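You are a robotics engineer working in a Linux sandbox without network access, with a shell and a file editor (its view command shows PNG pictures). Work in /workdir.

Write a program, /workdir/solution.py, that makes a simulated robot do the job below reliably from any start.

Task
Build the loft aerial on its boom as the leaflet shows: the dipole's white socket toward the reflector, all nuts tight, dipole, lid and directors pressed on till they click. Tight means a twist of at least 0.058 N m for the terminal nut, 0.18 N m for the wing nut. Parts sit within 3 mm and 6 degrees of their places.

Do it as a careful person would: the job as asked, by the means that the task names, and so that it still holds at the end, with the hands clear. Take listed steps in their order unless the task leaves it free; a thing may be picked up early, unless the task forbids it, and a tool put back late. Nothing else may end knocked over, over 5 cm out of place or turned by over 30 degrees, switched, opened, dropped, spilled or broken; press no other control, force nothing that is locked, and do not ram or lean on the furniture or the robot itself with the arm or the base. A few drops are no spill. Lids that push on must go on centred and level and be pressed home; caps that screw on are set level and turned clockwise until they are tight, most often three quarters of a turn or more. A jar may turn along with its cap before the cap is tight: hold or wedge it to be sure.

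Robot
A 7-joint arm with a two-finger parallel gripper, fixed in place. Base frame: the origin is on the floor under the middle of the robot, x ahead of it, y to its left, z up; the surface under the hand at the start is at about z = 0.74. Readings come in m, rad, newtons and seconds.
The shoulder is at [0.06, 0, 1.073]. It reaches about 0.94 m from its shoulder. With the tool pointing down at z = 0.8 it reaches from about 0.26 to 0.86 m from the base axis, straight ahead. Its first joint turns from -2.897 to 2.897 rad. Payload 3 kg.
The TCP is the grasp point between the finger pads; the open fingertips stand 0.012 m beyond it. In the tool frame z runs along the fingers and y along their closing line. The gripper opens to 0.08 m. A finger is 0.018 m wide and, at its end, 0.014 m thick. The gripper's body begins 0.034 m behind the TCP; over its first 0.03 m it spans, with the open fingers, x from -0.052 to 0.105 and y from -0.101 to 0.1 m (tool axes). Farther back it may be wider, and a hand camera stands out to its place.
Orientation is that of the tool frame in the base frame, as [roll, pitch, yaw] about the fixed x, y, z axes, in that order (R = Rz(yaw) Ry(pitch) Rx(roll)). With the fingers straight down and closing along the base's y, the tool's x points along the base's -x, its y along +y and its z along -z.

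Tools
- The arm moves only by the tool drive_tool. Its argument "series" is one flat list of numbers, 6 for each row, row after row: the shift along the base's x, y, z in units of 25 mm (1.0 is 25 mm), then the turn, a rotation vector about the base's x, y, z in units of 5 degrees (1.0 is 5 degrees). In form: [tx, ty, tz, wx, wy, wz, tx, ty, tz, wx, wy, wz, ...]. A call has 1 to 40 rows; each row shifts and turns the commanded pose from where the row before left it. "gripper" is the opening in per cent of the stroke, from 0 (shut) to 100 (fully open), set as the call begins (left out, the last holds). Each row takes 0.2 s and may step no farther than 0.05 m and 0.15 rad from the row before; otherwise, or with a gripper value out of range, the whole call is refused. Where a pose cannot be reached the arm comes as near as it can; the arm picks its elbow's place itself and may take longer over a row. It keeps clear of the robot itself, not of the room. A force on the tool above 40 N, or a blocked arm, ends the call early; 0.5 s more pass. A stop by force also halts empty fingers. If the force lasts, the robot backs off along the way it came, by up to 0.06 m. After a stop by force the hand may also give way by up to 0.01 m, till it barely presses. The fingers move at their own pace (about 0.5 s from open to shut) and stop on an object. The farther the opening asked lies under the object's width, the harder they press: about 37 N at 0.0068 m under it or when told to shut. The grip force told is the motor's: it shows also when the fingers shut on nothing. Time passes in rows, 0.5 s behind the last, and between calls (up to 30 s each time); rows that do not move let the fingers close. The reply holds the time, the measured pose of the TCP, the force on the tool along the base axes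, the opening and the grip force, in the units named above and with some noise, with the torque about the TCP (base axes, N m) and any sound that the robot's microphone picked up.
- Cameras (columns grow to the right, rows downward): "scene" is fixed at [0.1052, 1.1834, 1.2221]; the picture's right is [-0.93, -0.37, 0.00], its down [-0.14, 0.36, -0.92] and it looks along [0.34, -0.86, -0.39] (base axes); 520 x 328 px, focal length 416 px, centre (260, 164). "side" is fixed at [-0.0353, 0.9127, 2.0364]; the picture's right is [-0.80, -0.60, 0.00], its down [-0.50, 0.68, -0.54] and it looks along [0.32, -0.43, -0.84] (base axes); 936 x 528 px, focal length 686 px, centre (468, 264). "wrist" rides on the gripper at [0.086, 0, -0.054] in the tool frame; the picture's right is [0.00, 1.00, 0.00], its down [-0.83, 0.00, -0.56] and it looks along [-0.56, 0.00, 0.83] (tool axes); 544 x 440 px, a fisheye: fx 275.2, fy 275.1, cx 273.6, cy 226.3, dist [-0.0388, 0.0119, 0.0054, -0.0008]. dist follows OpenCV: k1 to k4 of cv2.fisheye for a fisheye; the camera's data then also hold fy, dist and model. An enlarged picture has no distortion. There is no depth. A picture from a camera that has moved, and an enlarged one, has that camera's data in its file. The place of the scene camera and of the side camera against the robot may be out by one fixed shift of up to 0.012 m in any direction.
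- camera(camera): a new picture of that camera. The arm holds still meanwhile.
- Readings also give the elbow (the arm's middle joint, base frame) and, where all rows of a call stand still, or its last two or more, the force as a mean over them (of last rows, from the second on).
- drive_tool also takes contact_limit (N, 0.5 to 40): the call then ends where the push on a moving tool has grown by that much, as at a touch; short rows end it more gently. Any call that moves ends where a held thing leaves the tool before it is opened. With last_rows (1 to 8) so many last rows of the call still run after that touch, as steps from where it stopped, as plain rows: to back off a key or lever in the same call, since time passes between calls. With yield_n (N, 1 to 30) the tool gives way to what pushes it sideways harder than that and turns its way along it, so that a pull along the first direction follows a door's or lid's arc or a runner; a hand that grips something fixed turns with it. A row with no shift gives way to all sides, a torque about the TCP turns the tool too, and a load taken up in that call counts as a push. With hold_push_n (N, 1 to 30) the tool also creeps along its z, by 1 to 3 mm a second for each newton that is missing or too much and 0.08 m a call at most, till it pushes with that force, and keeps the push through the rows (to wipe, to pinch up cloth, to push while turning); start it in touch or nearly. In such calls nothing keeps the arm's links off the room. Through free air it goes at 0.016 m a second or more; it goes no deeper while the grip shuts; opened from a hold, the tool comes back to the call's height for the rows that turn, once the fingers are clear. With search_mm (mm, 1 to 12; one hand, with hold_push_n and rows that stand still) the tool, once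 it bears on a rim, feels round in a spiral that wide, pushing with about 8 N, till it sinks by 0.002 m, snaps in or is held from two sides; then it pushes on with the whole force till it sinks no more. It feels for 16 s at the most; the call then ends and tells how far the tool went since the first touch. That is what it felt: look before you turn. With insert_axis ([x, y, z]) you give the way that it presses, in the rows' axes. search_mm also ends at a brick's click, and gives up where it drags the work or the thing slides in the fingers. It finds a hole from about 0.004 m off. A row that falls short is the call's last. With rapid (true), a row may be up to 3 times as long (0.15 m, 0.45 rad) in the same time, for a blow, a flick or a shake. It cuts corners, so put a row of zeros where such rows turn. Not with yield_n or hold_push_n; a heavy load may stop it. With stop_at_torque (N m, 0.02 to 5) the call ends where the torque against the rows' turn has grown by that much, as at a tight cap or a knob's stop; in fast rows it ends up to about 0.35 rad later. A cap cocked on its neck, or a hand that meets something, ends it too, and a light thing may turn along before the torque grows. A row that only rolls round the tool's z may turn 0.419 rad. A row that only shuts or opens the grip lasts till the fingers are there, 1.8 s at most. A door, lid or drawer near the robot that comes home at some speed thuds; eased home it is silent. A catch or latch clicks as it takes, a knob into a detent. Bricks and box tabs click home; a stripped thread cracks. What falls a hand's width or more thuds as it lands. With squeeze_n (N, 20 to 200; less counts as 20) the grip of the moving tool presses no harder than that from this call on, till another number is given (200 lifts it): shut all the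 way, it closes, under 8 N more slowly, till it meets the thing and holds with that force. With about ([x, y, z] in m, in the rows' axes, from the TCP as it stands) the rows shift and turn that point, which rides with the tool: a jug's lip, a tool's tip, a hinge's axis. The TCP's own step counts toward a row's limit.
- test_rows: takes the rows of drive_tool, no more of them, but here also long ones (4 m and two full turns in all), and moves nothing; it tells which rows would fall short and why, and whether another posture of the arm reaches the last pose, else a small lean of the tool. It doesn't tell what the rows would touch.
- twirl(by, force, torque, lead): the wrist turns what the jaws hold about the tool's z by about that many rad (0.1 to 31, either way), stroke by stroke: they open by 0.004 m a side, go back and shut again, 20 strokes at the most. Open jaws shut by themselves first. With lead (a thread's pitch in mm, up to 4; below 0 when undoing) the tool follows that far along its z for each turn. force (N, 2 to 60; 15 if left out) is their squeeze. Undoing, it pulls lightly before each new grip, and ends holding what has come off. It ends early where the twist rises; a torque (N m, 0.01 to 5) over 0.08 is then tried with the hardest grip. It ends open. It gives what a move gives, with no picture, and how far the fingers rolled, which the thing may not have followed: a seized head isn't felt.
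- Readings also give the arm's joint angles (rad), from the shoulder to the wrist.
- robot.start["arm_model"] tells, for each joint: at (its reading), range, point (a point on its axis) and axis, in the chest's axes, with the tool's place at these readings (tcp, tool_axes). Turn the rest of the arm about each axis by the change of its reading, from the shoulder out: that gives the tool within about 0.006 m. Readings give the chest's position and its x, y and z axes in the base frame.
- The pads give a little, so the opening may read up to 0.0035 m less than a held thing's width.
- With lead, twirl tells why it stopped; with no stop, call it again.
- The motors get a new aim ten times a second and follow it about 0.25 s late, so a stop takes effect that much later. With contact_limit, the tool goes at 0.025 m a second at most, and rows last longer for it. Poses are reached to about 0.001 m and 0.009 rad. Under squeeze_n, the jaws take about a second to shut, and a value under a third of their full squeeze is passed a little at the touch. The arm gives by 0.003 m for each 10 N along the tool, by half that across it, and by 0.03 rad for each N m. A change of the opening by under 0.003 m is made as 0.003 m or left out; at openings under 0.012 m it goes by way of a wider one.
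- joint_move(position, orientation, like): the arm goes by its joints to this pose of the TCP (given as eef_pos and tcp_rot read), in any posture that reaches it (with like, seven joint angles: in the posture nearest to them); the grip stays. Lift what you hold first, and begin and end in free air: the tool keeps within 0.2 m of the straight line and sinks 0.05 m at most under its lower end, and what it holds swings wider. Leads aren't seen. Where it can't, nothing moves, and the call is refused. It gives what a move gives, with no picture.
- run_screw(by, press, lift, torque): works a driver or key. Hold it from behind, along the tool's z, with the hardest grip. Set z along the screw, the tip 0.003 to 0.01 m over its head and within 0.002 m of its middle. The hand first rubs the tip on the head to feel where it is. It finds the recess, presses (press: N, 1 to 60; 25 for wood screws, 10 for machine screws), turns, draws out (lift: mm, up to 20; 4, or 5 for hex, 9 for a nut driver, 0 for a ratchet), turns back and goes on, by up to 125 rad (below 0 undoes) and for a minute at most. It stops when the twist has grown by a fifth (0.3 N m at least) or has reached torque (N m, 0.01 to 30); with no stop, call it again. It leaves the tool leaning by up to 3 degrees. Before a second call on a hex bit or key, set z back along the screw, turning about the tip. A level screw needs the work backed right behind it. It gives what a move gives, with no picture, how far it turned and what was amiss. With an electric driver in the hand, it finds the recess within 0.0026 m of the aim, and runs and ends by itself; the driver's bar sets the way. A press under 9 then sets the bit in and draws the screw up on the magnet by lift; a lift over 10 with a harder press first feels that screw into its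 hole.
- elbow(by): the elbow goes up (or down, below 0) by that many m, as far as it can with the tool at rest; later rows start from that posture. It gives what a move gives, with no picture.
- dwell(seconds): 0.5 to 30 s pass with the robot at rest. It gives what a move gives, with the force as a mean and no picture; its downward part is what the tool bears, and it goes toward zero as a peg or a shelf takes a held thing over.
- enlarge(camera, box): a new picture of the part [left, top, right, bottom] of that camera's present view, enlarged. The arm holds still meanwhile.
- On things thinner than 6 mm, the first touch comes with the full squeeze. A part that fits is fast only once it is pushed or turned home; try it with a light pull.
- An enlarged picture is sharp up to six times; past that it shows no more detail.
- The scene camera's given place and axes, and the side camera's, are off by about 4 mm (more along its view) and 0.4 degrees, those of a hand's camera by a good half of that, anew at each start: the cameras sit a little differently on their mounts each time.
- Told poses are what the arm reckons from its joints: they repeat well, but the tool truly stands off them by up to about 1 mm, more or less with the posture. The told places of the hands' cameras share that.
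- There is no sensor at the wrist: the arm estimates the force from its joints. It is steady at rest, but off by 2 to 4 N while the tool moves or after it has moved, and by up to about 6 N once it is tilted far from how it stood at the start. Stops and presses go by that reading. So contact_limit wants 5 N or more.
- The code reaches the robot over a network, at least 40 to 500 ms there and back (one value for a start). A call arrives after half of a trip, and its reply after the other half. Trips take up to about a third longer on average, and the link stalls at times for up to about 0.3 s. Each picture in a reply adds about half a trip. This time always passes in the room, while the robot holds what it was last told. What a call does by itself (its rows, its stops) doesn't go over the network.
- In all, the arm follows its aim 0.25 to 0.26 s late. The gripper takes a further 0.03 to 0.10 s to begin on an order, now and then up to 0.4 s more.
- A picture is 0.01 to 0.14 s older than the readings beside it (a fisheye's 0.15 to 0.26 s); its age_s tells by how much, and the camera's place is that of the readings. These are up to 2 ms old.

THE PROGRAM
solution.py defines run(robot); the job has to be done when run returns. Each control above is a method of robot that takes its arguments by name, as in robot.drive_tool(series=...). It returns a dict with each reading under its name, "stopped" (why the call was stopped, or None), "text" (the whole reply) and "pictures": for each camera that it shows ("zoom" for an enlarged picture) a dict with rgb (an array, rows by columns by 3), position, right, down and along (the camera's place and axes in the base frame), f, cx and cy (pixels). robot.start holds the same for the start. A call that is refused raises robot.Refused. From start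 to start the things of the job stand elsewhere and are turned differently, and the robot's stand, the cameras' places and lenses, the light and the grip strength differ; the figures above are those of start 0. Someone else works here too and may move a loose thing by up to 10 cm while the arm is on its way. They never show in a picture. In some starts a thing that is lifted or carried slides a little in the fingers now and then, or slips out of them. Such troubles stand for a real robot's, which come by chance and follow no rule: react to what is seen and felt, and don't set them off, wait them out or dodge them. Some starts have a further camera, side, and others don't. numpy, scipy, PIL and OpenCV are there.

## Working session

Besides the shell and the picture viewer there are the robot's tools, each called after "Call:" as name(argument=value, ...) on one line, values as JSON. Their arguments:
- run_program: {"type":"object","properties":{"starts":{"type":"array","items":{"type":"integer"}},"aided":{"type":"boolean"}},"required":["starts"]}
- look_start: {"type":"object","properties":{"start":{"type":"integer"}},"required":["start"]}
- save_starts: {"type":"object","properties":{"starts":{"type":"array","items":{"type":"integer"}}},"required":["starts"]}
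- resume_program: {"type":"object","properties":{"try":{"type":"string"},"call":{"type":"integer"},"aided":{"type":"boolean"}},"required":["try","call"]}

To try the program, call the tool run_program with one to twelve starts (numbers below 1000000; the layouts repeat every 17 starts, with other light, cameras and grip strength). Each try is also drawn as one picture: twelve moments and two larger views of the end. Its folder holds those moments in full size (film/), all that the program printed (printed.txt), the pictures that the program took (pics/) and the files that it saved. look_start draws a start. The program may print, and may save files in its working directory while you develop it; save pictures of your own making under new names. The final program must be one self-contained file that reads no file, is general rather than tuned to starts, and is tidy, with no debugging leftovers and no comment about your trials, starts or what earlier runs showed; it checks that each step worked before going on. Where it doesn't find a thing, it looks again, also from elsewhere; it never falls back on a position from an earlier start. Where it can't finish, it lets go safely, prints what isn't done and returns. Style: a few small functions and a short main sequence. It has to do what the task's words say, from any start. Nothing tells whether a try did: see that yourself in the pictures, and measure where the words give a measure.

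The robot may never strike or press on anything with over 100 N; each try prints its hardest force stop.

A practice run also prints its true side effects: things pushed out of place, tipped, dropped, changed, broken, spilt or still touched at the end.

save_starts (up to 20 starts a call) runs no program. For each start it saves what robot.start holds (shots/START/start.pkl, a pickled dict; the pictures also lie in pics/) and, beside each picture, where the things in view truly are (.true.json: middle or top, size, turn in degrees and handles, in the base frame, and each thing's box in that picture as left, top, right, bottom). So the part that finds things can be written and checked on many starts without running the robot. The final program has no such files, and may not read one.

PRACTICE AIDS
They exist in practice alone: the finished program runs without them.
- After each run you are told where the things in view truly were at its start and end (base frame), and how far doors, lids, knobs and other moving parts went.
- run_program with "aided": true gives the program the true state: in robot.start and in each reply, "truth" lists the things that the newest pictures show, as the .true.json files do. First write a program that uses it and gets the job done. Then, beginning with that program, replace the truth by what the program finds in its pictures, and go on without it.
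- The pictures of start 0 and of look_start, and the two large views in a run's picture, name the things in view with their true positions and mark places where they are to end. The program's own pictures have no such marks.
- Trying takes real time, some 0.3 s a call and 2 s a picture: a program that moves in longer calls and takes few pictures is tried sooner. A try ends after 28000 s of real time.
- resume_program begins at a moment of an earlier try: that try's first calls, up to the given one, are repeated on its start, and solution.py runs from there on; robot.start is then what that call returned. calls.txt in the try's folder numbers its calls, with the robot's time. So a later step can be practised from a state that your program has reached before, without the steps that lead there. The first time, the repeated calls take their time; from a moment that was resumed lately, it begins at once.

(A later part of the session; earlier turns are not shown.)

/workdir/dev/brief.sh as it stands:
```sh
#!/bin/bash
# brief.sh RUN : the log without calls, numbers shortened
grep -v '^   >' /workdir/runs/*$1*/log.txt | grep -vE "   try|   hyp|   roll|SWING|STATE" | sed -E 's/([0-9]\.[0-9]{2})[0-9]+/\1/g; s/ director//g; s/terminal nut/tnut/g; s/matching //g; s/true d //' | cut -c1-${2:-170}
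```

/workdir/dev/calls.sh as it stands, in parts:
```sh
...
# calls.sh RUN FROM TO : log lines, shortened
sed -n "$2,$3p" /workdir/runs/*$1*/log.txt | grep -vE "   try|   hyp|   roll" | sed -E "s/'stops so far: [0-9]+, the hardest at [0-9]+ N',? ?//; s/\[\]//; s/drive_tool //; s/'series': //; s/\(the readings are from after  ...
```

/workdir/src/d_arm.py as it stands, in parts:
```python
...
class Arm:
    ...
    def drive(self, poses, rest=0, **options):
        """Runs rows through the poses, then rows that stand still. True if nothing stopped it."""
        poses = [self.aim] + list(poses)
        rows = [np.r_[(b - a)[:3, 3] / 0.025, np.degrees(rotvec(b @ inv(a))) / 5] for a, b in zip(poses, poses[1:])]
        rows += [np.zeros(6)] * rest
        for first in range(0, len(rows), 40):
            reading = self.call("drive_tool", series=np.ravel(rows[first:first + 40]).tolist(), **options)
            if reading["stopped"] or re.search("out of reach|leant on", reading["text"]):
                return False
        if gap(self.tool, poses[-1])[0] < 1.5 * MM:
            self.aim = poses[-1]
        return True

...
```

Call:
run_program(starts=[273,274,277,280,287,281], aided=true)

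```text
start 273: the program ran to its end; ended at 1915 s after 829 calls; force stops 0; side effects: none; picture: runs/049_start273/film.png
truly, at the start (base frame, m): matching board middle [0.354, 0.51, 0.747], turned -43.0 degrees; reflector screen middle [0.107, 0.833, 0.785], turned 136.0 degrees; long director middle [0.54, 0.386, 0.75], turned 156.0 degrees; long director middle [0.695, 0.307, 0.754], turned 51.0 degrees; medium director middle [0.559, 0.245, 0.75], turned -46.0 degrees; medium director middle [0.702, 0.45, 0.75], turned -142.0 degrees; short director middle [0.468, 0.114, 0.754], turned 60.0 degrees; short director middle [0.63, 0.173, 0.75], turned 62.0 degrees; short director middle [0.296, 0.388, 0.75], turned -90.0 degrees; folded dipole middle [0.166, 0.715, 0.758], turned 126.0 degrees; terminal nut middle [0.378, 0.212, 0.747], turned -96.0 degrees; terminal nut middle [0.289, 0.267, 0.747], turned 10.0 degrees; junction lid middle [0.29, 0.61, 0.755], turned -176.0 degrees; wing nut middle [0.101, 0.451, 0.747], turned 52.0 degrees
truly, at the end (base frame, m): matching board middle [0.236, 0.57, 0.843], turned 135.0 degrees; reflector screen middle [0.171, 0.635, 0.825], turned -45.0 degrees; long director middle [0.578, 0.407, 0.75], turned 117.0 degrees; long director middle [0.695, 0.307, 0.754], turned 51.0 degrees; medium director middle [0.559, 0.245, 0.75], turned -46.0 degrees; medium director middle [0.702, 0.45, 0.75], turned -142.0 degrees; short director middle [0.468, 0.114, 0.754], turned 60.0 degrees; short director middle [0.63, 0.173, 0.75], turned 62.0 degrees; short director middle [-0.056, 0.704, 0.754], turned -171.0 degrees; folded dipole middle [0.232, 0.574, 0.826], turned -45.0 degrees; terminal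 nut middle [0.223, 0.556, 0.847], turned -99.0 degrees; terminal nut middle [0.25, 0.583, 0.847], turned 167.0 degrees; junction lid middle [0.237, 0.569, 0.847], turned -45.0 degrees; wing nut middle [0.18, 0.626, 0.832], turned 77.0 degrees; aerial leaflet middle [0.524, 0.722, 0.873], turned -45.0 degrees
Starting again: a move fell short (stopped in row 10: the held thing left the tool).
enough

start 274: the program ran to its end; ended at 1907 s after 817 calls; force stops 0; side effects: none; picture: runs/049_start274/film.png
truly, at the start (base frame, m): matching board middle [0.417, 0.592, 0.747], turned -107.0 degrees; reflector screen middle [-0.066, 0.815, 0.785], turned 142.0 degrees; long director middle [0.293, 0.369, 0.75], turned -114.0 degrees; long director middle [0.632, 0.354, 0.75], turned 51.0 degrees; medium director middle [0.477, 0.302, 0.75], turned -40.0 degrees; medium director middle [0.633, 0.241, 0.754], turned 48.0 degrees; short director middle [0.534, 0.179, 0.75], turned -124.0 degrees; short director middle [0.645, 0.288, 0.754], turned 45.0 degrees; short director middle [0.781, 0.497, 0.75], turned 86.0 degrees; folded dipole middle [0.149, 0.757, 0.758], turned 138.0 degrees; terminal nut middle [0.404, 0.477, 0.747], turned -133.0 degrees; terminal nut middle [0.455, 0.45, 0.747], turned 93.0 degrees; junction lid middle [0.284, 0.696, 0.755], turned 132.0 degrees; wing nut middle [0.153, 0.41, 0.747], turned 161.0 degrees; aerial leaflet middle [0.54, 0.72, 0.873], turned -34.0 degrees
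truly, at the end (base frame, m): matching board middle [0.237, 0.57, 0.843], turned -45.0 degrees; reflector screen middle [0.171, 0.635, 0.825], turned -45.0 degrees; long director middle [0.293, 0.369, 0.75], turned -114.0 degrees; long director middle [0.632, 0.354, 0.75], turned 51.0 degrees; medium director middle [0.619, 0.136, 0.75], turned 20.0 degrees; medium director middle [0.633, 0.241, 0.754], turned 48.0 degrees; short director middle [0.534, 0.179, 0.75], turned -124.0 degrees; short director middle [0.645, 0.288, 0.754], turned 45.0 degrees; short director middle [0.52, 0.039, 0.75], turned -134.0 degrees; folded dipole middle [0.232, 0.574, 0.826], turned -46.0 degrees; terminal nut middle [0.223, 0.556, 0.847], turned -91.0 degrees; junction lid middle [0.237, 0.569, 0.847], turned -46.0 degrees; wing nut middle [0.18, 0.626, 0.832], turned 78.0 degrees; aerial leaflet middle [0.54, 0.72, 0.873], turned -34.0 degrees
Starting again: the lid is not where it was.
Starting again: the lid is not where it was.
enough

start 277: the program ran to its end; ended at 958 s after 480 calls; force stops 0; side effects: none; picture: runs/049_start277/film.png
truly, at the start (base frame, m): matching board middle [0.33, 0.56, 0.747], turned -15.0 degrees; reflector screen middle [-0.025, 0.671, 0.785], turned 47.0 degrees; long director middle [0.571, 0.116, 0.75], turned 55.0 degrees; long director middle [0.746, 0.324, 0.75], turned 178.0 degrees; medium director middle [0.485, 0.066, 0.754], turned 51.0 degrees; medium director middle [0.621, 0.247, 0.754], turned 29.0 degrees; short director middle [0.468, 0.24, 0.75], turned -44.0 degrees; short director middle [0.622, 0.413, 0.75], turned -26.0 degrees; short director middle [0.367, 0.304, 0.75], turned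 -74.0 degrees; folded dipole middle [0.173, 0.778, 0.758], turned -61.0 degrees; terminal nut middle [0.258, 0.338, 0.747], turned 103.0 degrees; terminal nut middle [0.372, 0.464, 0.747], turned -131.0 degrees; junction lid middle [0.315, 0.424, 0.755], turned -125.0 degrees; wing nut middle [0.108, 0.539, 0.747], turned 69.0 degrees
truly, at the end (base frame, m): matching board middle [0.238, 0.569, 0.843], turned 135.0 degrees; reflector screen middle [0.171, 0.635, 0.825], turned -45.0 degrees; long director middle [0.571, 0.116, 0.75], turned 55.0 degrees; long director middle [0.746, 0.324, 0.75], turned 178.0 degrees; medium director middle [0.485, 0.066, 0.754], turned 51.0 degrees; medium director middle [0.621, 0.247, 0.754], turned 29.0 degrees; short director middle [0.468, 0.24, 0.75], turned -44.0 degrees; short director middle [0.622, 0.413, 0.75], turned -26.0 degrees; short director middle [0.367, 0.304, 0.75], turned -74.0 degrees; folded dipole middle [0.232, 0.574, 0.826], turned -45.0 degrees; terminal nut middle [0.258, 0.338, 0.747], turned 103.0 degrees; terminal nut middle [0.348, 0.207, 0.747], turned -151.0 degrees; junction lid middle [0.704, 0.138, 0.755], turned 135.0 degrees; wing nut middle [0.18, 0.626, 0.832], turned -110.0 degrees; aerial leaflet middle [0.505, 0.674, 0.873], turned -45.0 degrees
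Starting again: the matching board is not where it was.
enough

start 280: the program ran to its end; ended at 4503 s after 2642 calls; force stops 0; side effects: none; picture: runs/049_start280/film.png
truly, at the start (base frame, m): matching board middle [0.324, 0.602, 0.747], turned 74.0 degrees; reflector screen middle [-0.022, 0.831, 0.785], turned 154.0 degrees; long director middle [0.614, 0.141, 0.75], turned 165.0 degrees; long director middle [0.824, 0.354, 0.75], turned 115.0 degrees; medium director middle [0.456, 0.088, 0.75], turned 54.0 degrees; medium director middle [0.256, 0.446, 0.75], turned 9.0 degrees; short director middle [0.514, 0.221, 0.75], turned 139.0 degrees; short director middle [0.554, 0.384, 0.75], turned 151.0 degrees; short director middle [0.36, 0.283, 0.75], turned -155.0 degrees; folded dipole middle [0.051, 0.724, 0.758], turned 141.0 degrees; terminal nut middle [0.085, 0.506, 0.747], turned -14.0 degrees; terminal nut middle [0.488, 0.264, 0.747], turned 113.0 degrees; junction lid middle [0.214, 0.713, 0.755], turned 43.0 degrees; wing nut middle [0.094, 0.583, 0.747], turned -84.0 degrees
truly, at the end (base frame, m): matching board middle [0.633, 0.322, 0.747], turned 114.0 degrees; reflector screen middle [0.171, 0.635, 0.825], turned -45.0 degrees; long director middle [0.614, 0.141, 0.75], turned 165.0 degrees; long director middle [0.824, 0.354, 0.75], turned 115.0 degrees; medium director middle [0.456, 0.088, 0.75], turned 54.0 degrees; medium director middle [0.575, 0.209, 0.75], turned 168.0 degrees; short director middle [0.514, 0.221, 0.75], turned 139.0 degrees; short director middle [0.554, 0.384, 0.75], turned 151.0 degrees; short director middle [0.36, 0.283, 0.75], turned -155.0 degrees; folded dipole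 middle [0.051, 0.724, 0.758], turned 141.0 degrees; terminal nut middle [0.69, 0.181, 0.749], turned -14.0 degrees; terminal nut middle [0.702, 0.252, 0.747], turned 31.0 degrees; junction lid middle [0.492, 0.492, 0.755], turned 3.0 degrees; wing nut middle [0.094, 0.583, 0.747], turned -84.0 degrees
Starting again: the terminal nut is not where it was.
Starting again: there is no clear way for the hand.
Starting again: the wing nut was not found.
Starting again: the wing nut was not found.
Starting again: the wing nut was not found.
Starting again: the wing nut was not found.
Starting again: the wing nut was not found.
Starting again: the wing nut was not found.
Starting again: the wing nut was not found.
Starting again: the wing nut was not found.
Starting again: the wing nut was not found.
Starting again: the wing nut was not found.
Starting again: the wing nut was not found.
Starting again: the wing nut was not found.
Starting again: the wing nut was not found.
EXCEPTION

start 287: the program ran to its end; ended at 819 s after 329 calls; force stops 0; side effects: none; picture: runs/049_start287/film.png
truly, at the start (base frame, m): matching board middle [0.66, 0.248, 0.747], turned -177.0 degrees; reflector screen middle [0.496, 0.706, 0.785], turned -79.0 degrees; long director middle [0.541, -0.131, 0.754], turned -5.0 degrees; long director middle [0.879, -0.109, 0.75], turned -159.0 degrees; medium director middle [0.408, -0.118, 0.75], turned 11.0 degrees; medium director middle [0.749, -0.192, 0.75], turned -147.0 degrees; short director middle [0.481, -0.087, 0.75], turned 175.0 degrees; short director middle [0.734, -0.024, 0.754], turned -1.0 degrees; short director middle [0.645, 0.06, 0.75], turned 127.0 degrees; folded dipole middle [0.667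, 0.49, 0.758], turned 147.0 degrees; terminal nut middle [0.492, 0.035, 0.747], turned 96.0 degrees; terminal nut middle [0.598, -0.109, 0.747], turned 160.0 degrees; junction lid middle [0.527, 0.178, 0.755], turned 22.0 degrees; wing nut middle [0.437, 0.398, 0.747], turned -22.0 degrees
truly, at the end (base frame, m): matching board middle [0.66, 0.248, 0.747], turned -177.0 degrees; reflector screen middle [0.57, 0.478, 0.825], turned -90.0 degrees; long director middle [0.541, -0.131, 0.754], turned -5.0 degrees; long director middle [0.879, -0.109, 0.75], turned -159.0 degrees; medium director middle [0.408, -0.118, 0.75], turned 11.0 degrees; medium director middle [0.749, -0.192, 0.75], turned -147.0 degrees; short director middle [0.481, -0.087, 0.75], turned 175.0 degrees; short director middle [0.734, -0.024, 0.754], turned -1.0 degrees; short director middle [0.614, -0.21, 0.75], turned 147.0 degrees; folded dipole middle [0.57, 0.392, 0.826], turned -90.0 degrees; terminal nut middle [0.492, 0.035, 0.747], turned 96.0 degrees; terminal nut middle [0.598, -0.109, 0.747], turned 160.0 degrees; junction lid middle [0.451, 0.201, 0.755], turned 46.0 degrees; wing nut middle [0.57, 0.465, 0.832], turned 40.0 degrees; aerial leaflet middle [0.896, 0.306, 0.873], turned -84.0 degrees
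enough

start 281: the program ran to its end; ended at 2331 s after 1113 calls; force stops 0; side effects: none; picture: runs/049_start281/film.png
truly, at the start (base frame, m): matching board middle [0.592, 0.094, 0.747], turned -68.0 degrees; reflector screen middle [0.474, 0.563, 0.785], turned -90.0 degrees; long director middle [0.516, -0.318, 0.75], turned -151.0 degrees; long director middle [0.657, -0.25, 0.75], turned -9.0 degrees; medium director middle [0.407, -0.268, 0.754], turned 6.0 degrees; medium director middle [0.592, -0.117, 0.75], turned -86.0 degrees; short director middle [0.59, -0.012, 0.75], turned 150.0 degrees; short director middle [0.608, -0.224, 0.754], turned 1.0 degrees; short director middle [0.409, -0.102, 0.75], turned -29.0 degrees; folded dipole middle [0.582, 0.383, 0.758], turned -161.0 degrees; terminal nut middle [0.442, 0.3, 0.747], turned 23.0 degrees; terminal nut middle [0.337, -0.079, 0.747], turned 84.0 degrees; junction lid middle [0.451, 0.097, 0.755], turned -108.0 degrees; wing nut middle [0.349, 0.25, 0.747], turned -9.0 degrees
truly, at the end (base frame, m): matching board middle [0.52, 0.234, 0.843], turned -90.0 degrees; reflector screen middle [0.52, 0.328, 0.825], turned -90.0 degrees; long director middle [0.52, 0.125, 0.823], turned 90.0 degrees; long director middle [0.52, 0.175, 0.823], turned -90.0 degrees; medium director middle [0.52, 0.075, 0.823], turned 90.0 degrees; medium director middle [0.52, 0.025, 0.823], turned -90.0 degrees; short director middle [0.52, -0.125, 0.823], turned -90.0 degrees; short director middle [0.52, -0.025, 0.823], turned -90.0 degrees; short director middle [0.52, -0.075, 0.823], turned -90.0 degrees; folded dipole middle [0.52, 0.242, 0.826], turned -90.0 degrees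; terminal nut middle [0.501, 0.235, 0.847], turned 67.0 degrees; terminal nut middle [0.539, 0.235, 0.847], turned 112.0 degrees; junction lid middle [0.52, 0.235, 0.847], turned 90.0 degrees; wing nut middle [0.52, 0.315, 0.832], turned -139.0 degrees; aerial leaflet middle [0.785, 0.082, 0.873], turned -91.0 degrees
Starting again: there is no clear way for the hand.
The aerial is built.
```

```bash
cd /workdir; for s in 273 274 277 287 281; do echo == $s; grep -E "^(LEFT|DRAG|TROUBLE|==== STEP|PREP|ROUND)" runs/049_start$s/log.txt | sed -E 's/([0-9]\.[0-9]{2})[0-9]+/\1/g; s/ director//g' | awk '/^==== /{h=$0; next} {if(h){print h; h=""} print}' | grep -E -A3 -B1 "DRAG|TROUBLE" | cut -c1-175; done
```

```text
== 273
==== STEP 6 lid t 1273.9
DRAG lid [0.08, 0.06, 0.01] [0.14, 0.05, 0.0] [-0.55, 0.33, -0.75] [0.92, 0.78, 0.12, 1.70, 0.77, 0.96, -1.76]
ROUND 65 lid  [true d [110.6, -48.5, 0.5] tilt 0 yaw 178.0 vs 3.8]
DRAG lid [0.08, 0.06, 0.01] [0.14, 0.05, 0.0] [-0.55, 0.33, -0.75] [0.93, 0.80, 0.12, 1.66, 0.76, 0.97, -1.74]
ROUND 73 lid  [true d [90.2, -37.3, 0.5] tilt 0 yaw 177.0 vs -2.5]
DRAG lid [0.09, 0.06, 0.01] [0.14, 0.05, 0.0] [0.57, -0.33, -0.74] [1.01, 0.79, 0.00, 1.68, 0.87, 1.01, 1.32]
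ROUND 81 lid  [true d [78.3, -30.6, 0.5] tilt 0 yaw 174.0 vs -2.7]
DRAG lid [0.10, 0.06, 0.01] [0.13, 0.05, 0.0] [0.34, -0.19, -0.91] [1.19, 0.75, -0.10, 1.71, 0.62, 0.87, 1.40]
ROUND 89 lid  [true d [111.4, -61.0, -8.5] tilt 90 yaw 134.0 vs 174.0]
PREP lid hold rough twist 68.53 margin 0.00 lean -50.0 -50.0 to [0.26, -0.12] tilt [90.0, 90.0]
TROUBLE a move fell short (stopped in row 10: the held thing left the tool)
PREP lid hold 3 twist 0.0 margin 0.00 lean 0.0 0.0 to [0.31, 0.12] tilt [180.0, 180.0]
PREP lid hold 1 twist 0.0 margin 0.00 lean 30.0 -56.0 to [0.71, -0.06] tilt [180.0, 90.0]
PREP lid hold 1 twist 0.0 margin 0.00 lean 34.0 -52.0 to [0.69, -0.09] tilt [90.0, 0.0]
== 274
==== STEP 6 lid t 1285.3
DRAG lid [0.02, 0.12, 0.01] [0.15, 0.00, 0.0] [0.34, 0.19, -0.91] [1.12, 1.18, 0.05, 0.90, 0.27, 1.32, 0.30]
ROUND 69 lid LEANS [true d [-3.0, 4.6, 1.8] tilt 90 yaw 150.0 vs 147.9]
DRAG lid [0.00, 0.12, 0.02] [0.15, 0.00, 0.0] [-0.0, 0.0, -1.0] [1.26, 1.04, -0.00, 1.12, 0.00, 0.96, 0.73]
TROUBLE the lid is not where it was
DRAG lid [0.00, 0.11, 0.02] [0.16, 0.00, 0.0] [-0.0, 0.0, -1.0] [1.24, 1.04, 0.00, 1.13, -0.00, 0.95, 0.46]
DRAG lid [0.03, 0.11, 0.01] [0.16, 0.00, 0.0] [0.34, 0.38, -0.85] [1.06, 1.16, 0.08, 0.95, 0.45, 1.24, 0.19]
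ROUND 80 lid LEANS [true d [-1.4, -0.5, 11.4] tilt 180 yaw -24.0 vs -26.1]
DRAG lid [0.03, 0.11, 0.02] [0.15, 0.00, 0.0] [-0.0, 0.0, -1.0] [1.21, 0.94, 0.02, 1.30, -0.02, 0.88, -2.41]
TROUBLE the lid is not where it was
DRAG lid [0.03, 0.11, 0.01] [0.15, 0.00, 0.0] [0.34, 0.19, -0.91] [1.13, 1.20, 0.05, 0.85, 0.27, 1.33, 0.32]
PREP lid hold 1 twist 0.0 margin 0.00 lean 0.0 0.0 to [0.27, 0.14] tilt [180.0, 180.0]
PREP lid hold 3 twist 0.0 margin 0.00 lean -25.0 57.0 to [0.30, 0.14] tilt [180.0, 90.0]
PREP lid hold 0 twist 0.0 margin 0.00 lean 34.0 -52.0 to [0.31, 0.12] tilt [90.0, 0.0]
== 277
==== STEP 3 matching board t 689.2
DRAG matching board [0.15, 0.05, 0.00] [0.04, 0.00, 0.0] [0.34, -0.38, -0.85] [1.08, 0.90, -0.03, 1.44, 0.23, 1.30, 1.11]
TROUBLE the matching board is not where it was
DRAG matching board [0.10, 0.09, 0.00] [0.09, -0.01, 0.0] [0.57, 0.33, -0.74] [0.90, 0.92, 0.13, 1.49, 0.73, 1.01, 0.37]
ROUND 50 matching board  [true d [48.6, -60.1, 0.2] tilt 0 yaw -15.0 vs 165.4]
DRAG matching board [0.10, 0.09, 0.00] [0.09, -0.01, 0.0] [0.57, 0.33, -0.74] [0.91, 0.94, 0.13, 1.46, 0.73, 1.01, 0.39]
ROUND 57 matching board  [true d [38.9, -31.1, 0.2] tilt 0 yaw -18.0 vs 165.4]
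PREP matching board hold rough twist 64.20 margin 0.00 lean -30.0 -30.0 to [-0.18, -0.05] tilt [0.0, 0.0]
== 287
==== STEP 2 dipole t 648.5
DRAG dipole [-0.02, 0.09, 0.01] [0.08, 0.02, 0.0] [-0.55, 0.0, -0.82] [0.46, 1.16, 0.09, 1.01, 0.51, 1.19, -2.09]
DRAG dipole [-0.02, 0.09, 0.01] [0.10, 0.00, 0.0] [-0.55, 0.17, -0.81] [0.47, 1.18, 0.09, 0.94, 0.51, 1.29, -1.84]
== 281
PREP terminal nut hold 6 twist 0.0 margin 0.00 lean 34.0 -48.0 to [0.71, -0.01] tilt [90.0, 0.0]
TROUBLE there is no clear way for the hand
PREP terminal nut hold 6 twist 0.0 margin 0.00 lean 34.0 -48.0 to [0.73, -0.09] tilt [90.0, 0.0]
==== STEP 7 red t 1498.8
PREP red hold 2 twist 0.0 margin 0.00 lean 34.0 -52.0 to [-0.18, -0.03] tilt [90.0, 0.0]
--
==== STEP 13 blue t 2019.2
DRAG blue [0.32, 0.07, 0.00] [0.16, 0.01, 0.0] [0.34, 0.19, -0.91] [-0.07, 0.64, 0.02, 1.91, 0.21, 0.94, -0.17]
ROUND 110 blue  [true d [0.5, -0.6, 0.5] tilt 90 yaw 143.0 vs 143.6]
DRAG blue [0.36, 0.07, 0.00] [0.15, 0.01, 0.0] [0.34, -0.19, -0.91] [-0.03, 0.64, -0.02, 1.90, -0.15, 0.97, 0.27]
ROUND 118 blue  [true d [0.3, -0.2, 0.2] tilt 90 yaw 110.0 vs -69.1]
PREP blue hold rough twist 31.90 margin 0.00 lean -30.0 -30.0 to [0.55, 0.10] tilt [90.0, 90.0]
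PREP blue hold 2 twist 0.0 margin 0.00 lean 34.0 -52.0 to [0.57, 0.04] tilt [90.0, 0.0]
```

```bash
cd /workdir && bash dev/brief.sh 049_start280 150 | sed -n '/STEP 1/,$p' | awk '!/^survey/ || (n++<3)' | head -60
```

```text
==== STEP 1 wing nut t 588.4
locate 43 wing nut as yellow False q 0.04 sight 0.00 edges 0.0 moved 62.67 up 1.0 [[-441.1, 419.8, 4.8] tilt 90 yaw 168.0 vs 42.5]
survey 44 missing ['wing nut']
survey 45 missing ['wing nut']
found wing nut 0.85 0.71 0.96 [[-2.2, -0.4, 0.4] tilt 90 yaw -84.0 vs -84.6]
survey 46 missing []
locate 47 wing nut as yellow False q 0.0 sight 0.0 edges 0.0 moved 62.81 up 1.0 [[-442.6, 421.0, 4.8] tilt 90 yaw 168.0 vs 135.0]
ROUND 51 wing nut  [[-2.2, -0.4, 0.4] tilt 90 yaw -84.0 vs -84.6]
found wing nut 0.78 0.80 0.93 [[-1.4, -1.4, 0.4] tilt 90 yaw -84.0 vs -78.2]
locate 55 wing nut as yellow False q 1.09 sight 0.00 edges 0.0 moved 48.71 up 1.0 [[-467.1, 418.2, 4.8] tilt 90 yaw 168.0 vs 117.5]
ROUND 59 wing nut  [[-1.4, -1.4, 0.4] tilt 90 yaw -84.0 vs -78.2]
found wing nut 0.82 0.74 0.96 [[-1.7, -0.6, 0.4] tilt 90 yaw -84.0 vs -88.8]
locate 63 wing nut as yellow False q 0.84 sight 0.15 edges 0.0 moved 26.65 up 1.0 [[-389.0, 497.8, 4.8] tilt 90 yaw 54.0 vs 152.5]
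   space wing nut 0.65 -16 -2.6 8.0 seen 0.28 [[2.5, -8.3, 6.6] tilt 90 yaw -84.0 vs -82.7]
   space wing nut 0.57 -18 -2.1 8.4 seen 0.24 [[3.0, -6.2, 5.8] tilt 90 yaw -84.0 vs 25.2]
   space wing nut 0.59 -17 -2.0 8.5 seen 0.28 [[2.6, -2.8, 4.5] tilt 90 yaw -84.0 vs 110.6]
   space wing nut 0.59 -18 -3.2 20.0 seen 0.32 [[-2.6, -2.9, 0.6] tilt 90 yaw -84.0 vs -84.7]
   space wing nut 0.7 -15 -0.1 12.8 seen 0.28 [[0.2, -0.9, 4.6] tilt 90 yaw -84.0 vs 92.7]
   space wing nut 0.58 -19 0.5 12.6 seen 0.31 [[4.9, -0.3, 5.2] tilt 90 yaw -84.0 vs 123.8]
   space wing nut 0.69 -15 -1.8 7.6 seen 0.23 [[1.5, -8.7, 7.7] tilt 90 yaw -84.0 vs 29.3]
   space wing nut 0.57 -18 2.0 8.9 seen 0.25 [[5.3, 0.9, 6.1] tilt 90 yaw -84.0 vs -47.9]
   space wing nut 0.74 -14 -0.8 11.7 seen 0.31 [[-1.9, 8.4, 3.9] tilt 90 yaw -84.0 vs 133.3]
   space wing nut 0.55 -19 -2.0 10.8 seen 0.29 [[-0.1, -1.8, 2.5] tilt 90 yaw -84.0 vs -98.4]
   space wing nut 0.9 -9 -0.6 19.6 seen 0.27 [[-2.3, -1.4, -0.5] tilt 90 yaw -84.0 vs 90.6]
   space wing nut 0.9 -9 1.2 18.4 seen 0.24 [[-1.2, -0.9, 1.5] tilt 90 yaw -84.0 vs 97.2]
   space wing nut 0.78 -12 -0.0 19.5 seen 0.27 [[-2.4, -0.7, 0.1] tilt 90 yaw -84.0 vs 93.5]
ROUND 67 wing nut  [[-1.7, -0.6, 0.4] tilt 90 yaw -84.0 vs -88.8]
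found wing nut 0.85 0.72 0.89 [[-2.1, -0.3, 0.4] tilt 90 yaw -84.0 vs -84.7]
locate 71 wing nut as yellow False q 0.0 sight 0.0 edges 0.0 moved 66.20 up 1.0 [[-435.7, 328.0, 4.8] tilt 90 yaw 168.0 vs 127.5]
   space wing nut 0.56 -19 -1.2 18.9 seen 0.32 [[-0.2, 1.2, 2.3] tilt 90 yaw -84.0 vs -69.0]
   space wing nut 0.55 -20 0.3 18.9 seen 0.32 [[-1.1, 7.6, 3.8] tilt 90 yaw -84.0 vs -45.2]
   space wing nut 0.68 0 0.4 19.9 seen 0.3 [[1.6, 0.5, 3.2] tilt 90 yaw -84.0 vs -88.2]
   space wing nut 0.57 -17 -3.6 8.5 seen 0.23 [[2.5, -6.2, 5.3] tilt 90 yaw -84.0 vs 25.4]
   space wing nut 0.67 -16 -4.0 20.0 seen 0.32 [[-1.7, 2.0, -0.1] tilt 90 yaw -84.0 vs 116.1]
   space wing nut 0.58 -18 -1.8 16.3 seen 0.3 [[-1.4, -3.0, 2.5] tilt 90 yaw -84.0 vs -83.4]
   space wing nut 0.56 -18 -3.2 9.2 seen 0.31 [[2.7, -8.3, 8.1] tilt 90 yaw -84.0 vs -156.3]
   space wing nut 0.72 -15 -0.3 13.4 seen 0.29 [[-0.0, -1.0, 4.1] tilt 90 yaw -84.0 vs 89.7]
   space wing nut 0.61 -18 -1.8 18.8 seen 0.32 [[0.0, 1.7, 1.9] tilt 90 yaw -84.0 vs -50.0]
   space wing nut 0.59 -18 -3.2 16.7 seen 0.34 [[-1.9, 4.8, 1.1] tilt 90 yaw -84.0 vs 126.8]
   space wing nut 0.58 -18 0.6 10.7 seen 0.29 [[4.2, -0.5, 5.4] tilt 90 yaw -84.0 vs -66.2]
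   space wing nut 0.62 -17 -1.0 11.7 seen 0.31 [[-1.7, 8.9, 3.8] tilt 90 yaw -84.0 vs 133.0]
   space wing nut 0.74 -14 -4.9 16.7 seen 0.33 [[-1.8, 0.2, -0.2] tilt 90 yaw -84.0 vs -76.5]
   space wing nut 0.77 -13 -4.4 18.3 seen 0.33 [[-1.8, -0.2, 0.3] tilt 90 yaw -84.0 vs -88.6]
   space wing nut 0.86 -11 1.2 18.3 seen 0.24 [[-1.1, -1.0, 1.9] tilt 90 yaw -84.0 vs 98.5]
   space wing nut 0.89 -10 -0.4 19.6 seen 0.27 [[-1.9, -0.8, -0.5] tilt 90 yaw -84.0 vs 90.6]
   space wing nut 0.85 -11 0.5 19.1 seen 0.27 [[-2.1, -0.5, 0.7] tilt 90 yaw -84.0 vs 92.9]
   space wing nut 0.7 -15 1.5 14.8 seen 0.22 [[0.5, -1.3, 2.9] tilt 90 yaw -84.0 vs 87.0]
   space wing nut 0.84 -10 -1.7 20.0 seen 0.31 [[-2.9, -0.3, -1.3] tilt 90 yaw -84.0 vs 90.4]
ROUND 75 wing nut  [[-2.1, -0.3, 0.4] tilt 90 yaw -84.0 vs -84.7]
TROUBLE the wing nut was not found
found wing nut 0.84 0.72 1.0 [[-2.2, -0.3, 0.4] tilt 90 yaw -84.0 vs -86.8]
locate 79 wing nut as yellow False q 1.05 sight 0.04 edges 0.0 moved 53.03 up 1.0 [[-469.6, 424.4, 4.8] tilt 90 yaw 168.0 vs 107.5]
   space wing nut 0.64 -17 -2.8 18.5 seen 0.33 [[-1.2, 1.1, 1.0] tilt 90 yaw -84.0 vs -59.4]
   space wing nut 0.6 -17 0.5 7.2 seen 0.22 [[3.2, -4.5, 7.9] tilt 90 yaw -84.0 vs -165.9]
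   space wing nut 0.59 -18 -2.8 20.0 seen 0.34 [[-2.3, 4.0, 0.5] tilt 90 yaw -84.0 vs 122.5]
   space wing nut 0.74 -14 0.7 16.0 seen 0.28 [[2.2, -0.9, 4.5] tilt 90 yaw -84.0 vs -85.6]
   space wing nut 0.59 -18 0.5 14.3 seen 0.28 [[-0.0, -1.3, 4.9] tilt 90 yaw -84.0 vs 93.8]
   space wing nut 0.58 -18 -2.4 20.0 seen 0.33 [[-0.6, 2.4, 0.7] tilt 90 yaw -84.0 vs -48.4]
   space wing nut 0.62 -18 1.5 10.9 seen 0.28 [[3.8, -5.5, 6.0] tilt 90 yaw -84.0 vs 10.3]
   space wing nut 0.55 -19 3.1 5.6 seen 0.29 [[2.9, -7.6, 9.2] tilt 90 yaw -84.0 vs 87.3]
```

```bash
cd /workdir && sed -n 18,60p dev/tools.py; cat dev/mont.py; grep -A9 "^DRAG" runs/049_start273/log.txt | grep -vE "hyp|STATE" | head -5 | cut -c1-200; grep -B2 -A1 "insert_axis" runs/049_start27[347]/log.txt runs/049_start28[17]/log.txt -h | sed -E "s/drive_tool //; s/'series': //; s/; the commanded.*//; s/'insert_axis': \[0, 0, -1\], //; s/stopped in row/stop/; s/the force on the tool changed by as much as was asked/contact/" | cut -c1-170 | grep -A1 -B1 hold_push | grep -v '^--' | head -48
```

```text
class Lazy:
    def __init__(s,raw): s.raw=raw; s.c={}
    def __len__(s): return len(s.raw)
    def __getitem__(s,i):
        if isinstance(i,slice): return [s[k] for k in range(*i.indices(len(s)))]
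        if i not in s.c: s.c[i]=mkview(s.raw[i])
        return s.c[i]
def undump(run):
    D=pickle.load(open(glob.glob(f'/workdir/runs/{run}*/dump.pkl')[0] if not run.startswith('/') else run+'/dump.pkl','rb'))
    D['views']=Lazy(D['views']); return D
def truth(n):
    d={}
    for f in glob.glob(f'/workdir/shots/{n%17}/pics/*.true.json'):
        for x in json.load(open(f))['things']: d[(x['name'],tuple(x['centre']))]=x
    return list(d.values())
def draw(view,items,k=1,gamma=0.75):
    im=cv2.resize((255*(view.rgb/255.)**gamma).astype('u1'),None,fx=k,fy=k,interpolation=cv2.INTER_CUBIC)
    for shape,T,bl in items:
        idx=outline(view,shape,T,bl,5000)
        for p in (view.project(apply(T,shape.points[idx]))+0.5)*k-0.5:
            cv2.circle(im,(int(p[0]*16),int(p[1]*16)),9,(255,0,255),-1,cv2.LINE_AA,4)
    return im
def data(n):
    D=undump(f'01[0-2]_start{n}'); D['boom'],C=pickle.load(open(f'/workdir/tmp/cal{n}.pkl','rb'))
    tc=np.median([mkview(s).middle_colour for s in D['views'].raw[D['n0']:D['n0']+6]],0)
    for s in D['views'].raw: s['camera']=s['told']@C; s['tc']=tc
    return D

KIND={'long director':LONG,'medium director':MEDIUM,'short director':SHORT,'matching board':BOARD,'terminal nut':TERMINAL_NUT,'wing nut':WING_NUT,'junction lid':LID,'folded dipole':DIPOLE,'reflector screen':REFLECTOR,'aerial leaflet':SHEET}
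def err(kind,T,x):
    d=(apply(T,kind.middle)-x['centre'])*1000
    tilt=np.degrees(np.arccos(np.clip(T[2,2],-1,1)))
    return d,tilt
LOGGED=[]
def log(*a): LOGGED.append(a)
def check(*a): return ''
VIEWS=[]
import sys,pickle,cv2,numpy as np
def mont(ims,cols,size=None,out='tmp/m.png',tags=None):
    size=size or 544
    res=[]
    for i,im in enumerate(ims):
        h,w=im.shape[:2]; k=size/max(h,w)
        im=cv2.resize(im,(int(w*k),int(h*k)),interpolation=cv2.INTER_AREA)
        c=np.zeros((size,size,3),np.uint8); c[:im.shape[0],:im.shape[1]]=im
        if tags: cv2.putText(c,str(tags[i]),(4,16),0,0.5,(255,255,0),1)
        res.append(c)
    while len(res)%cols: res.append(res[0]*0)
    cv2.imwrite('/workdir/'+out,np.vstack([np.hstack(res[j:j+cols]) for j in range(0,len(res),cols)])[...,::-1])
if __name__=='__main__':
    S=pickle.load(open(sys.argv[1]+'/shots.pkl','rb'))
    idx=eval(sys.argv[2]) if len(sys.argv)>2 else range(len(S))
    cols=int(sys.argv[3]) if len(sys.argv)>3 else 3
    size=int(sys.argv[4]) if len(sys.argv)>4 else 544
    mont([S[i]['pic']['rgb'] for i in idx],cols,size,tags=[f"{i} {S[i]['tag']}" for i in idx])
DRAG lid [0.0894, 0.0663, 0.015] [0.1456, 0.0587, 0.0] [-0.5592, 0.3372, -0.7574] [0.9265, 0.7894, 0.1209, 1.7004, 0.7742, 0.9652, -1.7607]
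   > 1296.1 drive_tool {'series': 4, 'gripper': 0.0} p [0.3821, 0.5772, 0.8592] F [-1.5, -2.0, 1.2] Tz -0.22 w 0.0 26.1  
   > 1302.3 drive_tool {'series': 28} p [0.3159, 0.5846, 0.8713] F [0.0, -1.7, 1.9] Tz -0.29 w 0.0 25.5  
   > 1303.5 joint_move {} p [0.3164, 0.5843, 0.8709] F [-1.5, -2.5, 1.5] Tz -0.41 w 0.0 26.0  
   > 1304.7 joint_move {} p [0.3166, 0.5847, 0.8702] F [0.4, -1.1, -0.8] Tz -0.12 w 0.0 26.0  
   > 1311.5 {11, 'contact_limit': 5} p [0.3011, 0.5912, 0.7886] F [-2.9, -1.3, 1.0] Tz -0.27 w 0.0 25.4 stop 9: contact
   > 1320.0 {40, 'hold_push_n': 6, 'contact_limit': 15} p [0.408, 0.5439, 0.7588] F [-5.4, 2.6, 5.8] Tz -0.19 w 0.0 25.1  
   > 1321.0 {13, 'hold_push_n': 6, 'contact_limit': 15} p [0.4101, 0.543, 0.7589] F [-1.4, -0.4, 3.8] Tz -0.14 w 0.0 25.7 stop 3: contact
   > 1329.3 {6, 'contact_limit': 12} p [0.3159, 0.585, 0.8282] F [1.1, -0.2, -0.2] Tz -0.38 w 0.0 25.8  
   > 1402.9 {11, 'contact_limit': 5} p [0.3022, 0.5999, 0.7885] F [-0.2, -0.3, 2.9] Tz -0.14 w 0.0 25.7 stop 10: contact
   > 1410.8 {40, 'hold_push_n': 6, 'contact_limit': 15} p [0.3965, 0.5578, 0.7588] F [-2.4, -2.4, 3.9] Tz -0.33 w 0.0 26.1 stop 37: contact
   > 1418.4 {6, 'contact_limit': 12} p [0.3184, 0.5946, 0.8284] F [-2.8, -0.4, 0.3] Tz -0.22 w 0.0 25.6  
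   > 1499.9 {11, 'contact_limit': 5} p [0.3063, 0.5916, 0.7881] F [-1.3, -2.6, 2.7] Tz -0.22 w 0.0 26.0 stop 11: contact
   > 1507.2 {40, 'hold_push_n': 6, 'contact_limit': 15} p [0.3922, 0.5581, 0.7585] F [1.1, -2.0, -0.8] Tz -0.16 w 0.0 26.0 stop 34: contact
   > 1514.5 {6, 'contact_limit': 12} p [0.3217, 0.5847, 0.8277] F [-0.6, -1.2, -0.3] Tz -0.32 w 0.0 25.6  
   > 1598.9 {11, 'contact_limit': 5} p [0.3084, 0.5908, 0.7864] F [-2.0, -0.7, 2.6] Tz 0.0 w 0.0 25.7 stop 11: contact
   > 1607.6 {40, 'hold_push_n': 6, 'contact_limit': 15} p [0.4136, 0.5501, 0.7571] F [-0.2, -0.8, 1.6] Tz 0.06 w 0.0 25.9 stop 40: contact
   > 1615.5 {6, 'contact_limit': 12} p [0.3175, 0.5891, 0.8269] F [-1.0, 0.0, -0.7] Tz 0.06 w 0.0 25.9  
   > 1319.5 {11, 'contact_limit': 5} p [0.3041, 0.6966, 0.7862] F [1.3, 0.3, 3.4] Tz -0.15 w 0.0 29.7 stop 11: contact
   > 1327.2 {40, 'hold_push_n': 6, 'contact_limit': 15} p [0.3734, 0.6276, 0.7568] F [0.0, 1.5, -0.5] Tz 0.13 w 0.0 29.0 stop 36: contact
   > 1334.5 {6, 'contact_limit': 12} p [0.3144, 0.6988, 0.8263] F [3.2, 0.3, 0.0] Tz -0.23 w 0.0 29.3  
   > 1411.4 {11, 'contact_limit': 5} p [0.3017, 0.7268, 0.8001] F [-0.3, 2.5, 1.1] Tz -0.09 w 0.0 29.0 stop 10: contact
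   > 1417.7 {40, 'hold_push_n': 6, 'contact_limit': 15} p [0.3565, 0.6754, 0.7763] F [0.5, 4.1, 0.3] Tz -0.19 w 0.0 29.6 stop 29: contact
   > 1423.8 {5, 'contact_limit': 12} p [0.3018, 0.7261, 0.8397] F [-0.2, 1.5, -2.4] Tz -0.09 w 0.0 29.5  ['heard: snap']
   > 1463.8 {11, 'contact_limit': 5} p [0.3126, 0.7055, 0.7883] F [0.6, 1.8, 3.3] Tz 0.15 w 0.0 28.7 stop 8: contact
   > 1472.4 {40, 'hold_push_n': 6, 'contact_limit': 15} p [0.3983, 0.6274, 0.7585] F [-3.0, 5.4, 5.1] Tz 0.13 w 0.0 29.0  
   > 1476.0 {15, 'hold_push_n': 6, 'contact_limit': 15} p [0.4317, 0.5974, 0.7585] F [-3.0, 4.9, 5.0] Tz 0.19 w 0.0 29.5  
   > 1479.7 {4, 'contact_limit': 12} p [0.4478, 0.5895, 0.8255] F [2.0, 0.3, -2.5] Tz -0.12 w 0.0 29.6  
   > 1571.7 {11, 'contact_limit': 5} p [0.2956, 0.7027, 0.7823] F [0.9, 1.2, -0.2] Tz -0.01 w 0.0 29.7  
   > 1580.3 {40, 'hold_push_n': 6, 'contact_limit': 15} p [0.3832, 0.6242, 0.7642] F [-3.9, 4.8, 5.4] Tz -0.05 w 0.0 29.3  
   > 1583.5 {13, 'hold_push_n': 6, 'contact_limit': 15} p [0.412, 0.5975, 0.7645] F [-3.1, 3.7, 6.6] Tz -0.08 w 0.0 29.4  
   > 1586.8 {4, 'contact_limit': 12} p [0.4239, 0.5977, 0.8238] F [1.3, 0.7, -1.1] Tz -0.08 w 0.0 29.9  
   > 744.1 {11, 'contact_limit': 5} p [0.3299, 0.6222, 0.7714] F [-2.0, -0.6, -0.4] Tz -0.03 w 0.0 31.0 stop 10: contact
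   > 750.4 {31, 'hold_push_n': 6, 'contact_limit': 15} p [0.3764, 0.5619, 0.7589] F [-0.3, 0.7, -0.7] Tz 0.19 w 0.0 30.6 stop 29: contact
   > 756.4 {5, 'contact_limit': 12} p [0.3444, 0.6162, 0.8114] F [-0.9, 1.7, -0.6] Tz 0.1 w 0.0 30.9  
   > 822.5 {11, 'contact_limit': 5} p [0.3275, 0.6333, 0.7694] F [-0.9, 1.5, 4.0] Tz 0.09 w 0.0 31.2  
   > 829.3 {31, 'hold_push_n': 6, 'contact_limit': 15} p [0.3806, 0.5642, 0.7587] F [-6.3, 6.6, 8.2] Tz -0.06 w 0.0 30.7  
   > 832.4 {4, 'contact_limit': 12} p [0.4014, 0.552, 0.8086] F [-0.4, -0.1, -0.9] Tz -0.05 w 0.0 30.9  
   > 2044.7 {11, 'contact_limit': 5} p [0.6069, 0.0016, 0.7763] F [-0.9, 0.9, 1.3] Tz 0.12 w 0.0 24.4 stop 9: contact
   > 2053.3 {40, 'hold_push_n': 6, 'contact_limit': 15} p [0.6188, -0.1159, 0.7573] F [-2.8, 8.2, 6.7] Tz 0.06 w 0.0 24.6  
   > 2057.3 {17, 'hold_push_n': 6, 'contact_limit': 15} p [0.6242, -0.1678, 0.757] F [-0.9, 8.4, 5.6] Tz 0.12 w 0.0 25.1  
   > 2060.5 {4, 'contact_limit': 12} p [0.6288, -0.1737, 0.8147] F [-0.5, 0.2, 0.5] Tz -0.03 w 0.0 24.3  
   > 2129.9 {11, 'contact_limit': 5} p [0.601, -0.052, 0.7769] F [0.9, 0.3, 0.2] Tz -0.16 w 0.0 23.7 stop 8: contact
   > 2136.4 {40, 'hold_push_n': 6, 'contact_limit': 15} p [0.6099, -0.1344, 0.7572] F [0.2, 0.2, 0.9] Tz 0.04 w 0.0 24.2 stop 30: contact
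   > 2142.7 {6, 'contact_limit': 12} p [0.6104, -0.0492, 0.8158] F [-0.3, 0.5, 0.1] Tz -0.06 w 0.0 24.5  
   > 693.0 {11, 'contact_limit': 5} p [0.6543, 0.4494, 0.7803] F [1.0, -0.8, 1.5] Tz -0.01 w 0.0 26.1 stop 5: contact
   > 697.2 {29, 'hold_push_n': 6, 'contact_limit': 15} p [0.6679, 0.4121, 0.7552] F [2.3, 0.4, 0.7] Tz 0.01 w 0.0 25.6 stop 16: contact
   > 702.3 {4, 'contact_limit': 12} p [0.6636, 0.4402, 0.8167] F [1.3, -0.9, -0.3] Tz -0.43 w 0.0 25.5  
   > 741.9 {9, 'contact_limit': 5} p [0.6433, 0.458, 0.7792] F [0.9, -0.2, 0.4] Tz -0.16 w 0.0 26.4  
   > 749.8 {35, 'hold_push_n': 6, 'contact_limit': 15} p [0.65, 0.3572, 0.7592] F [0.7, 2.8, 7.6] Tz 0.06 w 0.0 26.0  
   > 753.7 {4, 'contact_limit': 12} p [0.6633, 0.3449, 0.8215] F [1.8, -0.9, -1.1] Tz -0.28 w 0.0 25.4  
```

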